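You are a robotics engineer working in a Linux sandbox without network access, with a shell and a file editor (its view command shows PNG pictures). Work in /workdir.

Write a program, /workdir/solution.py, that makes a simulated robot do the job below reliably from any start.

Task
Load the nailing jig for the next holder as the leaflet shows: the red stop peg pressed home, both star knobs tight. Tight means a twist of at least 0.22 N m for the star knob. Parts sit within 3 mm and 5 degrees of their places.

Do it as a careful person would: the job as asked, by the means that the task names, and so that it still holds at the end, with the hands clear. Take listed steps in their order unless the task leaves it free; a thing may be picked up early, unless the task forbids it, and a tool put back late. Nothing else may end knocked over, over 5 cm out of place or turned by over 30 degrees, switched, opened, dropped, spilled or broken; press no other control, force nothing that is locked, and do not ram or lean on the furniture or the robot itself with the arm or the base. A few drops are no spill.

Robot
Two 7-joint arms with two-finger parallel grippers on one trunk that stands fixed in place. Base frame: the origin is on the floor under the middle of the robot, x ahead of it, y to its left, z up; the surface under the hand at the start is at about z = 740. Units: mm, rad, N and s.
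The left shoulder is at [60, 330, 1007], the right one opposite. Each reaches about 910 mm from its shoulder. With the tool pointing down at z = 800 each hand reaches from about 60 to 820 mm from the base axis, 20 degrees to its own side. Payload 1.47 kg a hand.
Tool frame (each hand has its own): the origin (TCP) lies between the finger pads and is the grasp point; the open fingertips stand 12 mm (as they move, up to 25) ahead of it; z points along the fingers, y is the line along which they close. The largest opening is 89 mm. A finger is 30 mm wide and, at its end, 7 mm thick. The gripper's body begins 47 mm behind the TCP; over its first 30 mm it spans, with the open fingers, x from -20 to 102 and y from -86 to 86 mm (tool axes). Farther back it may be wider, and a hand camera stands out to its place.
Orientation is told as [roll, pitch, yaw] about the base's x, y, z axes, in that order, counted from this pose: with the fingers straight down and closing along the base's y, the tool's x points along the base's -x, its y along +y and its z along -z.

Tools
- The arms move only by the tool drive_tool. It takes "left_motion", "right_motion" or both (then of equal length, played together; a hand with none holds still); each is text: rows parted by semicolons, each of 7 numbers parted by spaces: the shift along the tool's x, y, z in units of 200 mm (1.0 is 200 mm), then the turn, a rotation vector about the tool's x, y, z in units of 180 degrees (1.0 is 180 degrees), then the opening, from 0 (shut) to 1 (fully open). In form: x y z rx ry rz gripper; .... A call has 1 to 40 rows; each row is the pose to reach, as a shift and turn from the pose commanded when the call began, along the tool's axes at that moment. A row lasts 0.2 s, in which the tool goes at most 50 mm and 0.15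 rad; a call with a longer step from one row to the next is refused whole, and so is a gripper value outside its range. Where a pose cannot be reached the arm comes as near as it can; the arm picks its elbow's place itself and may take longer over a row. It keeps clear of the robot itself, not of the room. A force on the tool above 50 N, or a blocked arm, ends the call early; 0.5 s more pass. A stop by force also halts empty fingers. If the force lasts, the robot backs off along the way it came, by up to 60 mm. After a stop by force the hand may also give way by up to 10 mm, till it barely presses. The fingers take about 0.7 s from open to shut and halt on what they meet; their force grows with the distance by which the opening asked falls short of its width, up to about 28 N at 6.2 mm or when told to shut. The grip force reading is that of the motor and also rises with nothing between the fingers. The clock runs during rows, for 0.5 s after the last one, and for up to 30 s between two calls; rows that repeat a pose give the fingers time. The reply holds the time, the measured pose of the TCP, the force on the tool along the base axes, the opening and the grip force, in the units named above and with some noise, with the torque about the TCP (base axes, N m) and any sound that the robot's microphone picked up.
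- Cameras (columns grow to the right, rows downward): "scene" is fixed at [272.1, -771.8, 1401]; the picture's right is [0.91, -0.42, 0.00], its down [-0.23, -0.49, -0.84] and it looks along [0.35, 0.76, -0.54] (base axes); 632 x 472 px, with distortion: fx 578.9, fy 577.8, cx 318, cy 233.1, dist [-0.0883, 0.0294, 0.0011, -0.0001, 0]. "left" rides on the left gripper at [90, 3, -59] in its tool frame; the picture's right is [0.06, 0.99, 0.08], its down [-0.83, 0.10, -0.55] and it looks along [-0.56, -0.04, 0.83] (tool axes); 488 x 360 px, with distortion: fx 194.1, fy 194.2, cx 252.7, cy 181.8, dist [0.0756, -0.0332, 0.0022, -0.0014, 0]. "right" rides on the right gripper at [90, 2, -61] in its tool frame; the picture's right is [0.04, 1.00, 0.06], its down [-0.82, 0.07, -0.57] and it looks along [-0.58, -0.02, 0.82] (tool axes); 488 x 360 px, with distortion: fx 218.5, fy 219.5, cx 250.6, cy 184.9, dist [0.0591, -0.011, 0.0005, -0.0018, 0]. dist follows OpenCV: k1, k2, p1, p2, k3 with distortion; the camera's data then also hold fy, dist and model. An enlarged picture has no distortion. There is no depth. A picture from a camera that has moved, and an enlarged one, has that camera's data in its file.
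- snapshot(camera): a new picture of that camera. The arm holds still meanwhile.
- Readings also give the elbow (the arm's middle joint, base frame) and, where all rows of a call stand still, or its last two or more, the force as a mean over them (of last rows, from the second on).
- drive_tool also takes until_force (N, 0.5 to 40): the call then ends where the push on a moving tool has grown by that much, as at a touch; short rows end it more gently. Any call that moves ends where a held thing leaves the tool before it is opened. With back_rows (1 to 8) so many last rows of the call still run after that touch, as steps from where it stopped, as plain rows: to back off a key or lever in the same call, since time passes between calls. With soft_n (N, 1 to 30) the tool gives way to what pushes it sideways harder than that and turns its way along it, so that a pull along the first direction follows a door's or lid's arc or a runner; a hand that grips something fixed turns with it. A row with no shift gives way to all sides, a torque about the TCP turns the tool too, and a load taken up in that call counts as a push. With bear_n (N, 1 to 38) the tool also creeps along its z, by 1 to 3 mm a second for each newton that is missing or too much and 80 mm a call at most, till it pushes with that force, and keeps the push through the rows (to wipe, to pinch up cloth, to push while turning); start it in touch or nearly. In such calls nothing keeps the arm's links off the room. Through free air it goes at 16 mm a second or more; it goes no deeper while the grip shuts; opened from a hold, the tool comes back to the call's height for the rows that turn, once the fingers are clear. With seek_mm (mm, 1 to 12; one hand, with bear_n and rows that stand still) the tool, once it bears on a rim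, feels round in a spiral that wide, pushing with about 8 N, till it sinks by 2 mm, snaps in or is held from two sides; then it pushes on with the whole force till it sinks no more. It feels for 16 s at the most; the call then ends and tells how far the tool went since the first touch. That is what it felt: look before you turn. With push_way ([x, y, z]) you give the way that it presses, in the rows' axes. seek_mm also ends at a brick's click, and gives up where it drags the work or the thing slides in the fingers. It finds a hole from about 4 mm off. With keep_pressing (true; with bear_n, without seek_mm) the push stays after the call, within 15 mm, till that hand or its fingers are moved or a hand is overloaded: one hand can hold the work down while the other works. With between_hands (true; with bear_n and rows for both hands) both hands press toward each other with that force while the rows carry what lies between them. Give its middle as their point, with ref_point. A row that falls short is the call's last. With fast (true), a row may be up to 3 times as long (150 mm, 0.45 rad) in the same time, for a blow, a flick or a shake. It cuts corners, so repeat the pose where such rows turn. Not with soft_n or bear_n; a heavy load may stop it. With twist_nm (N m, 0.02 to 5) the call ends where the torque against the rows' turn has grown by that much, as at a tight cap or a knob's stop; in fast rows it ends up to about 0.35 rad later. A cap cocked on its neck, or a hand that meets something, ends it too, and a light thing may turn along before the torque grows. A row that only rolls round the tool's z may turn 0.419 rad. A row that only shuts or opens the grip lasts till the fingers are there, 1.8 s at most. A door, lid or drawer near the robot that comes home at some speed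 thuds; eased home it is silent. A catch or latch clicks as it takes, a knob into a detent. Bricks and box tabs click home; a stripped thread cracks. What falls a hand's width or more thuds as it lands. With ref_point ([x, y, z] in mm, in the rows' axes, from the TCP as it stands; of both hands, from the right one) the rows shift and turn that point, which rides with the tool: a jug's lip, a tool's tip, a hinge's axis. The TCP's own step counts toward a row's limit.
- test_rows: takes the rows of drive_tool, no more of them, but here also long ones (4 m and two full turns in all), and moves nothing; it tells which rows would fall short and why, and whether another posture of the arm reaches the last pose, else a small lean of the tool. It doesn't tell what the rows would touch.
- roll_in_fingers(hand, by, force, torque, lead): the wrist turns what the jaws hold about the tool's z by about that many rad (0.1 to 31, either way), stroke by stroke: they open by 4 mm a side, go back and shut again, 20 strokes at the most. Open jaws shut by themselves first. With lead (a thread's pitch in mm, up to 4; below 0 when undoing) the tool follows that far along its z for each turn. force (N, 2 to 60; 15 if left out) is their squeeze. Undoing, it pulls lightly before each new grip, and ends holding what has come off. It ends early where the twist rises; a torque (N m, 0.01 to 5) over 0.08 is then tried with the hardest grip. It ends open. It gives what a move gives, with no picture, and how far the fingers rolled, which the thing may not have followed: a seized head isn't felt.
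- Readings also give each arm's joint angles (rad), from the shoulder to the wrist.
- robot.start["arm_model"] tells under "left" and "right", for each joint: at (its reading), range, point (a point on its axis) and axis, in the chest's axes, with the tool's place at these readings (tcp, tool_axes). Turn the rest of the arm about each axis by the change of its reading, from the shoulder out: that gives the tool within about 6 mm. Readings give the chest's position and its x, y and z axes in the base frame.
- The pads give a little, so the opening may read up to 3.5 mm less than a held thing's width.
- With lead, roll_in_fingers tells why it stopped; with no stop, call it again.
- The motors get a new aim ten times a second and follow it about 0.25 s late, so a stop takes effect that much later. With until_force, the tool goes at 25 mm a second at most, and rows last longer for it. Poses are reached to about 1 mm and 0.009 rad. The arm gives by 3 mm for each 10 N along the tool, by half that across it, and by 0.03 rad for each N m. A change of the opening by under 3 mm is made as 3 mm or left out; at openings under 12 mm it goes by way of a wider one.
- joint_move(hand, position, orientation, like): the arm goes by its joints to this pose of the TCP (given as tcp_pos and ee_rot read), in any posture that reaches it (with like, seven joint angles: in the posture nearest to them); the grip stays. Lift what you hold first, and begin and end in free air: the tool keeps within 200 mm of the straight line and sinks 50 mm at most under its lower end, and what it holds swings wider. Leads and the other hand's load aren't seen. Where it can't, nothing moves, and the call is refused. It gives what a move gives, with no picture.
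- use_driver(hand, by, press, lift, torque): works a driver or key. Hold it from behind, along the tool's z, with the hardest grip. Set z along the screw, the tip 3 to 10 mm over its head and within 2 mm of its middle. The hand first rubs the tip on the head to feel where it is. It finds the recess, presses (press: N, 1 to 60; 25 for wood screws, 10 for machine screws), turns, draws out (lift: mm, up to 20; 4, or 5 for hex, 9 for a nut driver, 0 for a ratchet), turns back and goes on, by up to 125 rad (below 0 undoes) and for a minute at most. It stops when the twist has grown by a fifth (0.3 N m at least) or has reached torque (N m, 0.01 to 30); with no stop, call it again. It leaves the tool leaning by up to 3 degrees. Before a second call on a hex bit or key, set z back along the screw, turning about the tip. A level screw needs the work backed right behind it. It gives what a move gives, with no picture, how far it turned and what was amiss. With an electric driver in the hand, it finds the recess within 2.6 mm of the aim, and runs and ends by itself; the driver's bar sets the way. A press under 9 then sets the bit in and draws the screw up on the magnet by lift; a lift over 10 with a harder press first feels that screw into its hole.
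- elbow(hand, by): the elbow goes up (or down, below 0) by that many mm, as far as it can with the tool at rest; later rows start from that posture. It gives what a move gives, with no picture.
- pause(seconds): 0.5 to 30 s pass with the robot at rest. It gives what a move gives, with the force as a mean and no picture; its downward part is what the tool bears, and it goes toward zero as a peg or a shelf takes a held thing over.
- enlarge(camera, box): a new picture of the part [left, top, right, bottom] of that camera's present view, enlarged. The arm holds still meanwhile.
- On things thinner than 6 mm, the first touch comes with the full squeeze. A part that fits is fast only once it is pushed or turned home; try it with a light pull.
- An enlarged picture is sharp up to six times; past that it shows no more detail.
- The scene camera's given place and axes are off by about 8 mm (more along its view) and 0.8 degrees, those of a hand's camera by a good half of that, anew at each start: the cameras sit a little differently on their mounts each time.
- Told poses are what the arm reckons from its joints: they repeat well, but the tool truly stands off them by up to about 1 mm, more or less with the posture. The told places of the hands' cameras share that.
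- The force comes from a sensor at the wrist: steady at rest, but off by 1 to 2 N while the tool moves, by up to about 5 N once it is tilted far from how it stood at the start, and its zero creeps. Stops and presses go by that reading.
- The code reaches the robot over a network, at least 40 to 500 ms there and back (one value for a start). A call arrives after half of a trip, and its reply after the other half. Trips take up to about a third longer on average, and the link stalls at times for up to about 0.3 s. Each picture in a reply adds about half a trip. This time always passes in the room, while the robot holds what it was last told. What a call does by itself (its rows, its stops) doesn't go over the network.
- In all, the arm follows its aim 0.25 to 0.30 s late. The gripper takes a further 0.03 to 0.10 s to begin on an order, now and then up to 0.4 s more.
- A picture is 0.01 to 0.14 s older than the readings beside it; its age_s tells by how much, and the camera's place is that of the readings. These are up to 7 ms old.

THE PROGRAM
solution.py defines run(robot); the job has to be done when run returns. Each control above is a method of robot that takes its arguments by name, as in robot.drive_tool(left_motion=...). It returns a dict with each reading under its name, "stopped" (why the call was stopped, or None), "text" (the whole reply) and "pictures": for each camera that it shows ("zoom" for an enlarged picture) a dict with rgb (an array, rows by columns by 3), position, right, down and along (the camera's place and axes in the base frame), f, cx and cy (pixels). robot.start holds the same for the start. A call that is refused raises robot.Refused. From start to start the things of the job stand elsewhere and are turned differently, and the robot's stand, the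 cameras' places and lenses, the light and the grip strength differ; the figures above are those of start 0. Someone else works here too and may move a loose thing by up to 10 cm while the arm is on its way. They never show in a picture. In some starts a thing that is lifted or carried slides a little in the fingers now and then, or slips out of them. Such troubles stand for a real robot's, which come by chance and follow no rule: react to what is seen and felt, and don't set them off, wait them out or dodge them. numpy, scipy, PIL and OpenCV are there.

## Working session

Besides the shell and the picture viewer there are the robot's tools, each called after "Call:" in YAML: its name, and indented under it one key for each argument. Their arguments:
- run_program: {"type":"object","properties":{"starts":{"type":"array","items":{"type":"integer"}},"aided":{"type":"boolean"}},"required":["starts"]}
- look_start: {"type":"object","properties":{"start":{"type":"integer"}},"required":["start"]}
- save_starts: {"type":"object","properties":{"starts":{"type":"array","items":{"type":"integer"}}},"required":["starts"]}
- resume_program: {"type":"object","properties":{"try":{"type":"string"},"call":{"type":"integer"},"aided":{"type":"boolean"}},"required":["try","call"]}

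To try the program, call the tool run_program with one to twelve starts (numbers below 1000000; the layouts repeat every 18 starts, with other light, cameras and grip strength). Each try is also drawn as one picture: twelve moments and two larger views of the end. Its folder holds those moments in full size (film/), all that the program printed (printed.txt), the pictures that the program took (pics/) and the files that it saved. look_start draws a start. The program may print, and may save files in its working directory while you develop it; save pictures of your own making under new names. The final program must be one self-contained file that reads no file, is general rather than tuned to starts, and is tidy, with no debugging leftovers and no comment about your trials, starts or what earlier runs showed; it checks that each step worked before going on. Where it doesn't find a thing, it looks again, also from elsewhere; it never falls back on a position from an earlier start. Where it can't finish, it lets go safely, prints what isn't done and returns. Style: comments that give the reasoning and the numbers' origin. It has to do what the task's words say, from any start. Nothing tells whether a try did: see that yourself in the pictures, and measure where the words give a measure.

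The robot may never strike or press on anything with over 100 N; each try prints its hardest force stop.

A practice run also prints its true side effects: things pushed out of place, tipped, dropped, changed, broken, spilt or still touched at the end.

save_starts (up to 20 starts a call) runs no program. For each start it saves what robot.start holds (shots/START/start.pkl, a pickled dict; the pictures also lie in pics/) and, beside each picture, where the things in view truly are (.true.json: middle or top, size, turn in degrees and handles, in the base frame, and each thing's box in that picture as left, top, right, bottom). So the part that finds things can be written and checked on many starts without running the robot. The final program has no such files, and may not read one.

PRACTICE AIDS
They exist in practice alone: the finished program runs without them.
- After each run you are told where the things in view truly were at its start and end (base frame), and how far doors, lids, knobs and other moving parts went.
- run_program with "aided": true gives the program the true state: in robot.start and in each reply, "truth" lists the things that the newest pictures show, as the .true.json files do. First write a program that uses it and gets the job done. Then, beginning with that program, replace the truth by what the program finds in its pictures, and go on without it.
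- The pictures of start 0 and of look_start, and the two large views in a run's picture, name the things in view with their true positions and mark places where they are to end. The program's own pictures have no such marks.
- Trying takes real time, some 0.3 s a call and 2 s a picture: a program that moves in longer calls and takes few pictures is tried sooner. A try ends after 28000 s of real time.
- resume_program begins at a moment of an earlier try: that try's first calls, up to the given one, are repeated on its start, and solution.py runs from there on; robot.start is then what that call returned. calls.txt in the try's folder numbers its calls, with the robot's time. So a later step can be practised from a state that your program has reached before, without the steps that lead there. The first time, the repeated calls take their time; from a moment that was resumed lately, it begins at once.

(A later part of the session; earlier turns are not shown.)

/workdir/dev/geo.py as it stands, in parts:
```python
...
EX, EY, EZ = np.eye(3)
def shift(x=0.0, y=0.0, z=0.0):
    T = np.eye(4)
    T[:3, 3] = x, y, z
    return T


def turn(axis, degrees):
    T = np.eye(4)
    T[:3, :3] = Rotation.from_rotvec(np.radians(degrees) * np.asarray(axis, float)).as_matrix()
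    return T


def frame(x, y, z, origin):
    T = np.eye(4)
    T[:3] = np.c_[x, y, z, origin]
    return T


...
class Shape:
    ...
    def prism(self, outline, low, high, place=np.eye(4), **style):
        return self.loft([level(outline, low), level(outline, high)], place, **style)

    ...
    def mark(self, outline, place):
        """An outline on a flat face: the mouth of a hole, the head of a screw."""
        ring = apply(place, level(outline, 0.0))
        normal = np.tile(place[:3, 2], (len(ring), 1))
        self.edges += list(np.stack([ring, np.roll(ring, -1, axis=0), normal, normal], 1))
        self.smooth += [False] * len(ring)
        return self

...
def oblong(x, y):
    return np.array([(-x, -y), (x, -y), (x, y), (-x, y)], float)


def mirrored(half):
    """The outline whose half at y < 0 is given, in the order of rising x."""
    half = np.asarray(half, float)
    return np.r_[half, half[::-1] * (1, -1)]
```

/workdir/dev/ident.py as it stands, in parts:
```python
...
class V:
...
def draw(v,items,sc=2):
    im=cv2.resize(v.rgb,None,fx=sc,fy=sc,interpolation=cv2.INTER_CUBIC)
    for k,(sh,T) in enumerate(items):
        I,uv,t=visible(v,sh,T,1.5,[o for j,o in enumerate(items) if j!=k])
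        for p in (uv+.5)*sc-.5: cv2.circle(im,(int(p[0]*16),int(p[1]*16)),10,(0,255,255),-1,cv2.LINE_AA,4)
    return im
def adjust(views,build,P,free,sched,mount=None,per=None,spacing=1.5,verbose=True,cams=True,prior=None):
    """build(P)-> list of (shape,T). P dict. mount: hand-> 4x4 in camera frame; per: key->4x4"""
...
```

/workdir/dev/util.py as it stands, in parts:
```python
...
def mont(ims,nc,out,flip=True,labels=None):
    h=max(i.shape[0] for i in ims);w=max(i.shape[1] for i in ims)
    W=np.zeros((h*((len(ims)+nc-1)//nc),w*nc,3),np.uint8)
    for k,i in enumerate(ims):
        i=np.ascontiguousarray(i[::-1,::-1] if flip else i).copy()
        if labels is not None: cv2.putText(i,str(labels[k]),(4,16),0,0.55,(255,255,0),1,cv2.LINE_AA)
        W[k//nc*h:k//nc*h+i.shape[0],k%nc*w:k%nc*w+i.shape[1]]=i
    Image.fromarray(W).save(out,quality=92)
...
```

View /workdir/dev/a.png

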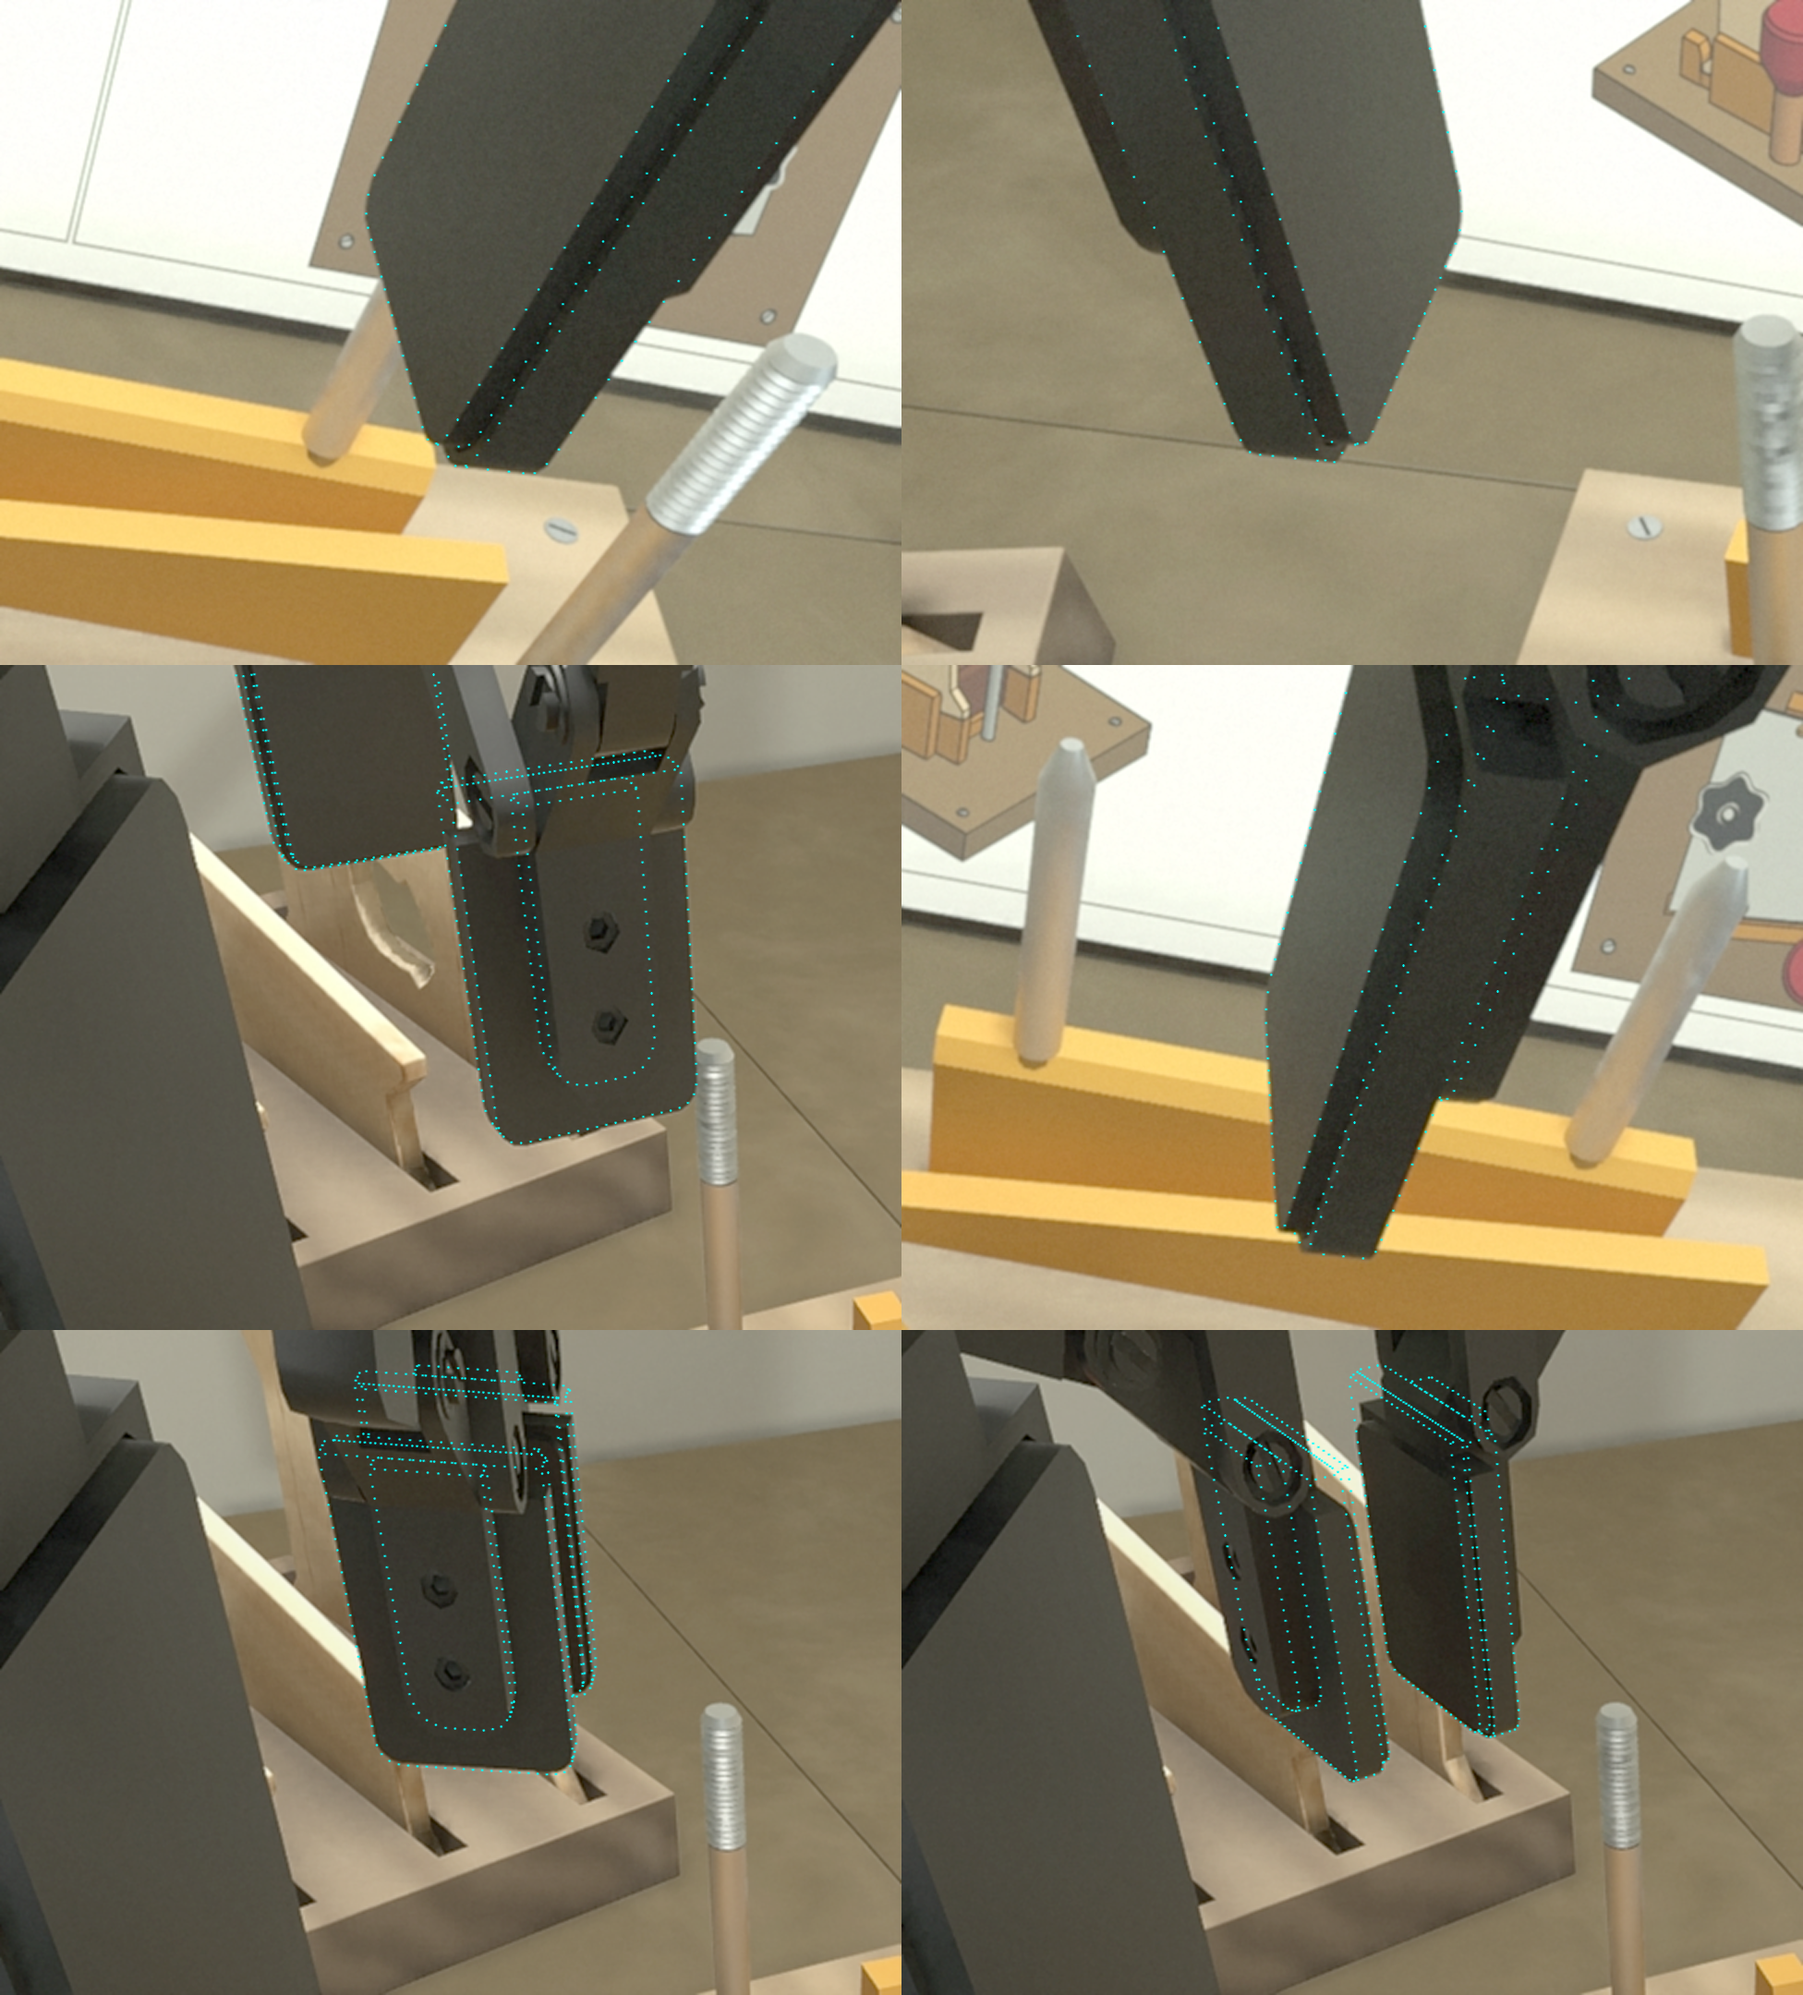

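```bash
cd /workdir/dev; cat > idslat.py <<'E'
from ident import *
S=pickle.load(open('../runs/004_start0/shots.pkl','rb'))
PJ,mount,per=pickle.load(open('jig2.pkl','rb'))
XZ=frame(EX,EZ,-EY,[0,0,0])
def at(x,y,z,a): return shift(x,y,z)@turn(EZ,a)
def slat(P,k):
    g=type('P',(),{n[1:]:v for n,v in P.items() if n[0]==k}); t=np.tan(np.radians(g.al))
    w0,w1=g.W+t*g.L,g.W-t*g.L
    o=mirrored([(-g.n0,-g.m0),(-g.L,-w0+g.e0),(-g.L,-w0),(g.L,-w1),(g.L,-w1+g.e1),(g.n1,-g.m1)])
    return Shape().prism(o,-g.t,g.t),g
def stand(g):
    sh=Shape().prism(oblong(g.rL,g.rW),0,g.rH)
    for k in(-1,0,1): sh.mark(oblong(g.rl,g.rw),shift(0,k*g.rp,g.rH))
    return sh
def build(P):
    g=type('P',(),P); T=at(g.X,g.Y,740.2,g.A); out=[(stand(g),T)]
    for i,k in enumerate('ssf'):
        sh,h=slat(P,k); a=np.radians(h.al)
        out.append((sh,T@shift(P['u%d'%i],(i-1)*g.rp+P['v%d'%i],P['z'+k])@turn(EZ,P['w%d'%i])@turn(EX,P['l%d'%i])@shift(0,0,h.W*np.cos(a))@turn(EY,h.al)@XZ))
    return out
P=dict(X=616.,Y=278.,A=-78.,rL=93.,rW=65.5,rH=24.,rl=83.,rw=5.,rp=45.5,zs=8.,zf=8.,
 sL=77.,sW=28.,sal=3.6,st=3.8,sn0=65.,sm0=17.,se0=4.,se1=4.,sn1=66.,sm1=8.,
 fL=79.5,fW=42.,fal=4.71,ft=3.8,fn0=66.,fm0=27.,fe0=5.,fe1=5.,fn1=66.,fm1=19.)
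for i in range(3): P.update({'u%d'%i:0.,'v%d'%i:0.,'l%d'%i:0.,'w%d'%i:0.})
views=[V(s) for s in S if s['tag']=='rack']
if __name__=='__main__':
    P,m,pe=adjust(views,build,P,['X','Y','A','zs','zf']+[k for k in P if k[0] in 'uvlw'],[3,2],dict(mount),{},cams=False,spacing=1.)
    P,m,pe=adjust(views,build,P,list(P),[3,2,1.5,1,1,.7],m,pe,spacing=1.,prior=dict(sW=.2,fW=.2))
    mont([draw(views[i],build(P),2) for i in (0,1,2,7,10,11)],2,'a.png')
E
python3 idslat.py; python3 - <<'E'
import pickle
for s in range(18):
    d=pickle.load(open(f'/workdir/shots/{s}/start.pkl','rb')); print(s,d['left_joint angles'],d['left_elbow'],d['right_joint angles'],d['right_elbow'])
E
```

```text
R 3 n 18168 inl 0.77 rms 0.194
R 2 n 18097 inl 0.77 rms 0.190
X=616.37(0.03), Y=278.10(0.04), A=-78.04(0.02), zs=8.44(0.04), zf=7.30(0.07), u0=-0.50(0.11), v0=0.02(0.27), l0=0.12(0.28), w0=-0.09(0.06), u1=-0.44(0.12), v1=0.86(0.32), l1=1.01(0.33), w1=-0.17(0.07), u2=0.56(0.09), v2=0.00(0.19), l2=0.08(0.14), w2=-0.11(0.05)
per view 0.74 0.71 0.89 0.67 0.88 0.65 0.74 0.79 0.87 0.77 0.90 0.81
R 3 n 18073 inl 0.89 rms 0.147
R 2 n 18118 inl 0.88 rms 0.140
R 1.5 n 18125 inl 0.88 rms 0.138
R 1 n 18141 inl 0.87 rms 0.135
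R 1 n 18145 inl 0.87 rms 0.132
R 0.7 n 18149 inl 0.88 rms 0.133
X=616.37(0.29), Y=278.19(0.31), A=-78.17(0.23), rL=93.10(0.30), rW=65.69(0.21), rH=23.60(0.12), rl=83.04(0.27), rw=4.73(0.02), rp=45.47(0.15), zs=8.44(0.45), zf=7.84(0.30), sL=76.69(0.25), sW=27.99(0.20), sal=3.60(0.01), st=3.62(0.01), sn0=65.87(0.22), sm0=17.59(0.34), se0=3.54(0.28), se1=3.29(0.24), sn1=65.73(0.23), sm1=10.29(0.31), fL=79.65(0.27), fW=41.89(0.15), fal=4.75(0.03), ft=3.63(0.02), fn0=66.56(0.24), fm0=27.00(0.36), fe0=5.49(0.38), fe1=5.24(0.31), fn1=65.91(0.24), fm1=16.20(0.23), u0=0.10(0.06), v0=0.04(0.13), l0=0.04(0.14), w0=-0.07(0.03), u1=0.08(0.06), v1=0.52(0.16), l1=0.52(0.17), w1=-0.11(0.03), u2=0.70(0.10), v2=0.30(0.09), l2=0.20(0.07), w2=-0.06(0.03)
left [ 2.72 -4.23 -2.13] [ 0.01 -0.54  0.43] sd [0.66 0.3  1.01]
per view 0.86 0.94 0.94 0.89 0.91 0.87 0.78 0.88 0.95 0.85 0.91 0.87
0 [0.89, -0.302, -0.225, 1.957, -0.065, 1.48, -2.457] [45.1, 367.1, 1301.9] [1.491, -0.808, -0.771, 2.044, -0.534, 1.719, -2.328] [81.1, -518.0, 1237.0]
1 [0.848, -0.305, -0.19, 1.979, -0.058, 1.464, -2.47] [42.1, 365.9, 1302.0] [1.068, -0.436, -0.389, 1.965, -0.161, 1.581, -2.431] [39.1, -409.2, 1292.9]
2 [0.522, -0.272, -0.106, 2.037, -0.03, 1.374, -2.714] [38.0, 349.0, 1302.9] [1.176, -0.695, -0.468, 2.1, -0.293, 1.676, -2.367] [23.1, -479.0, 1262.0]
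3 [0.923, -0.305, -0.457, 2.11, -0.14, 1.311, -2.623] [52.1, 379.1, 1300.9] [1.068, -0.52, -0.408, 2.115, -0.201, 1.511, -2.421] [27.9, -431.1, 1285.0]
4 [0.906, -0.351, -0.253, 1.95, -0.087, 1.532, -2.47] [38.1, 380.0, 1300.0] [1.121, -0.565, -0.648, 2.203, -0.335, 1.415, -2.539] [35.8, -453.2, 1277.0]
5 [0.949, -0.185, -0.438, 2.018, -0.08, 1.292, -2.601] [74.1, 349.0, 1304.0] [1.578, -0.592, -1.026, 1.967, -0.497, 1.518, -2.475] [106.2, -470.4, 1264.9]
6 [0.719, -0.346, -0.309, 2.138, -0.106, 1.335, -2.69] [31.2, 375.9, 1300.0] [1.335, -0.271, -0.771, 1.986, -0.192, 1.356, -2.515] [86.0, -380.0, 1298.9]
7 [0.904, -0.351, -0.251, 2.002, -0.086, 1.48, -2.464] [37.0, 380.1, 1300.1] [1.515, -0.703, -0.951, 2.086, -0.555, 1.52, -2.416] [94.1, -498.0, 1249.8]
8 [1.124, -0.367, -0.419, 1.932, -0.147, 1.546, -2.409] [52.9, 394.0, 1298.0] [1.065, -0.496, -0.396, 2.046, -0.185, 1.56, -2.428] [31.0, -423.9, 1288.0]
9 [0.841, -0.276, -0.176, 1.915, -0.047, 1.499, -2.466] [46.9, 357.8, 1302.9] [1.122, -0.557, -0.651, 2.21, -0.332, 1.403, -2.538] [37.0, -450.7, 1277.9]
10 [0.899, -0.326, -0.239, 1.988, -0.075, 1.473, -2.463] [40.8, 373.9, 1301.0] [1.068, -0.518, -0.41, 2.122, -0.199, 1.503, -2.419] [29.0, -431.0, 1285.2]
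11 [0.908, -0.358, -0.257, 1.993, -0.089, 1.497, -2.468] [37.0, 382.0, 1299.0] [1.522, -0.686, -0.935, 2.044, -0.536, 1.552, -2.417] [94.0, -492.9, 1253.0]
12 [0.513, 0.021, 0.084, 1.923, -0.002, 1.197, -2.545] [109.0, 297.0, 1298.8] [1.361, -0.878, -0.923, 2.239, -0.661, 1.538, -2.457] [58.2, -539.1, 1219.0]
13 [0.644, -0.105, -0.12, 1.958, -0.012, 1.286, -2.615] [80.9, 322.0, 1304.0] [1.346, -0.822, -0.894, 2.098, -0.609, 1.625, -2.536] [57.1, -527.1, 1230.0]
14 [0.922, -0.403, -0.281, 2.044, -0.106, 1.487, -2.471] [30.1, 392.9, 1295.9] [1.145, -0.309, -0.621, 2.009, -0.182, 1.389, -2.562] [68.0, -386.9, 1299.1]
15 [0.908, -0.367, -0.26, 2.073, -0.093, 1.424, -2.464] [35.0, 384.0, 1299.0] [1.424, -0.838, -0.726, 2.056, -0.525, 1.751, -2.356] [67.1, -523.9, 1231.9]
16 [0.77, -0.379, -0.157, 2.035, -0.059, 1.482, -2.513] [23.1, 377.9, 1298.0] [1.066, -0.466, -0.396, 2.04, -0.171, 1.532, -2.428] [34.9, -417.0, 1290.0]
17 [0.857, -0.304, -0.204, 1.859, -0.061, 1.581, -2.478] [42.8, 366.0, 1301.9] [1.098, -0.581, -0.424, 2.075, -0.229, 1.604, -2.412] [23.9, -447.0, 1277.9]
```

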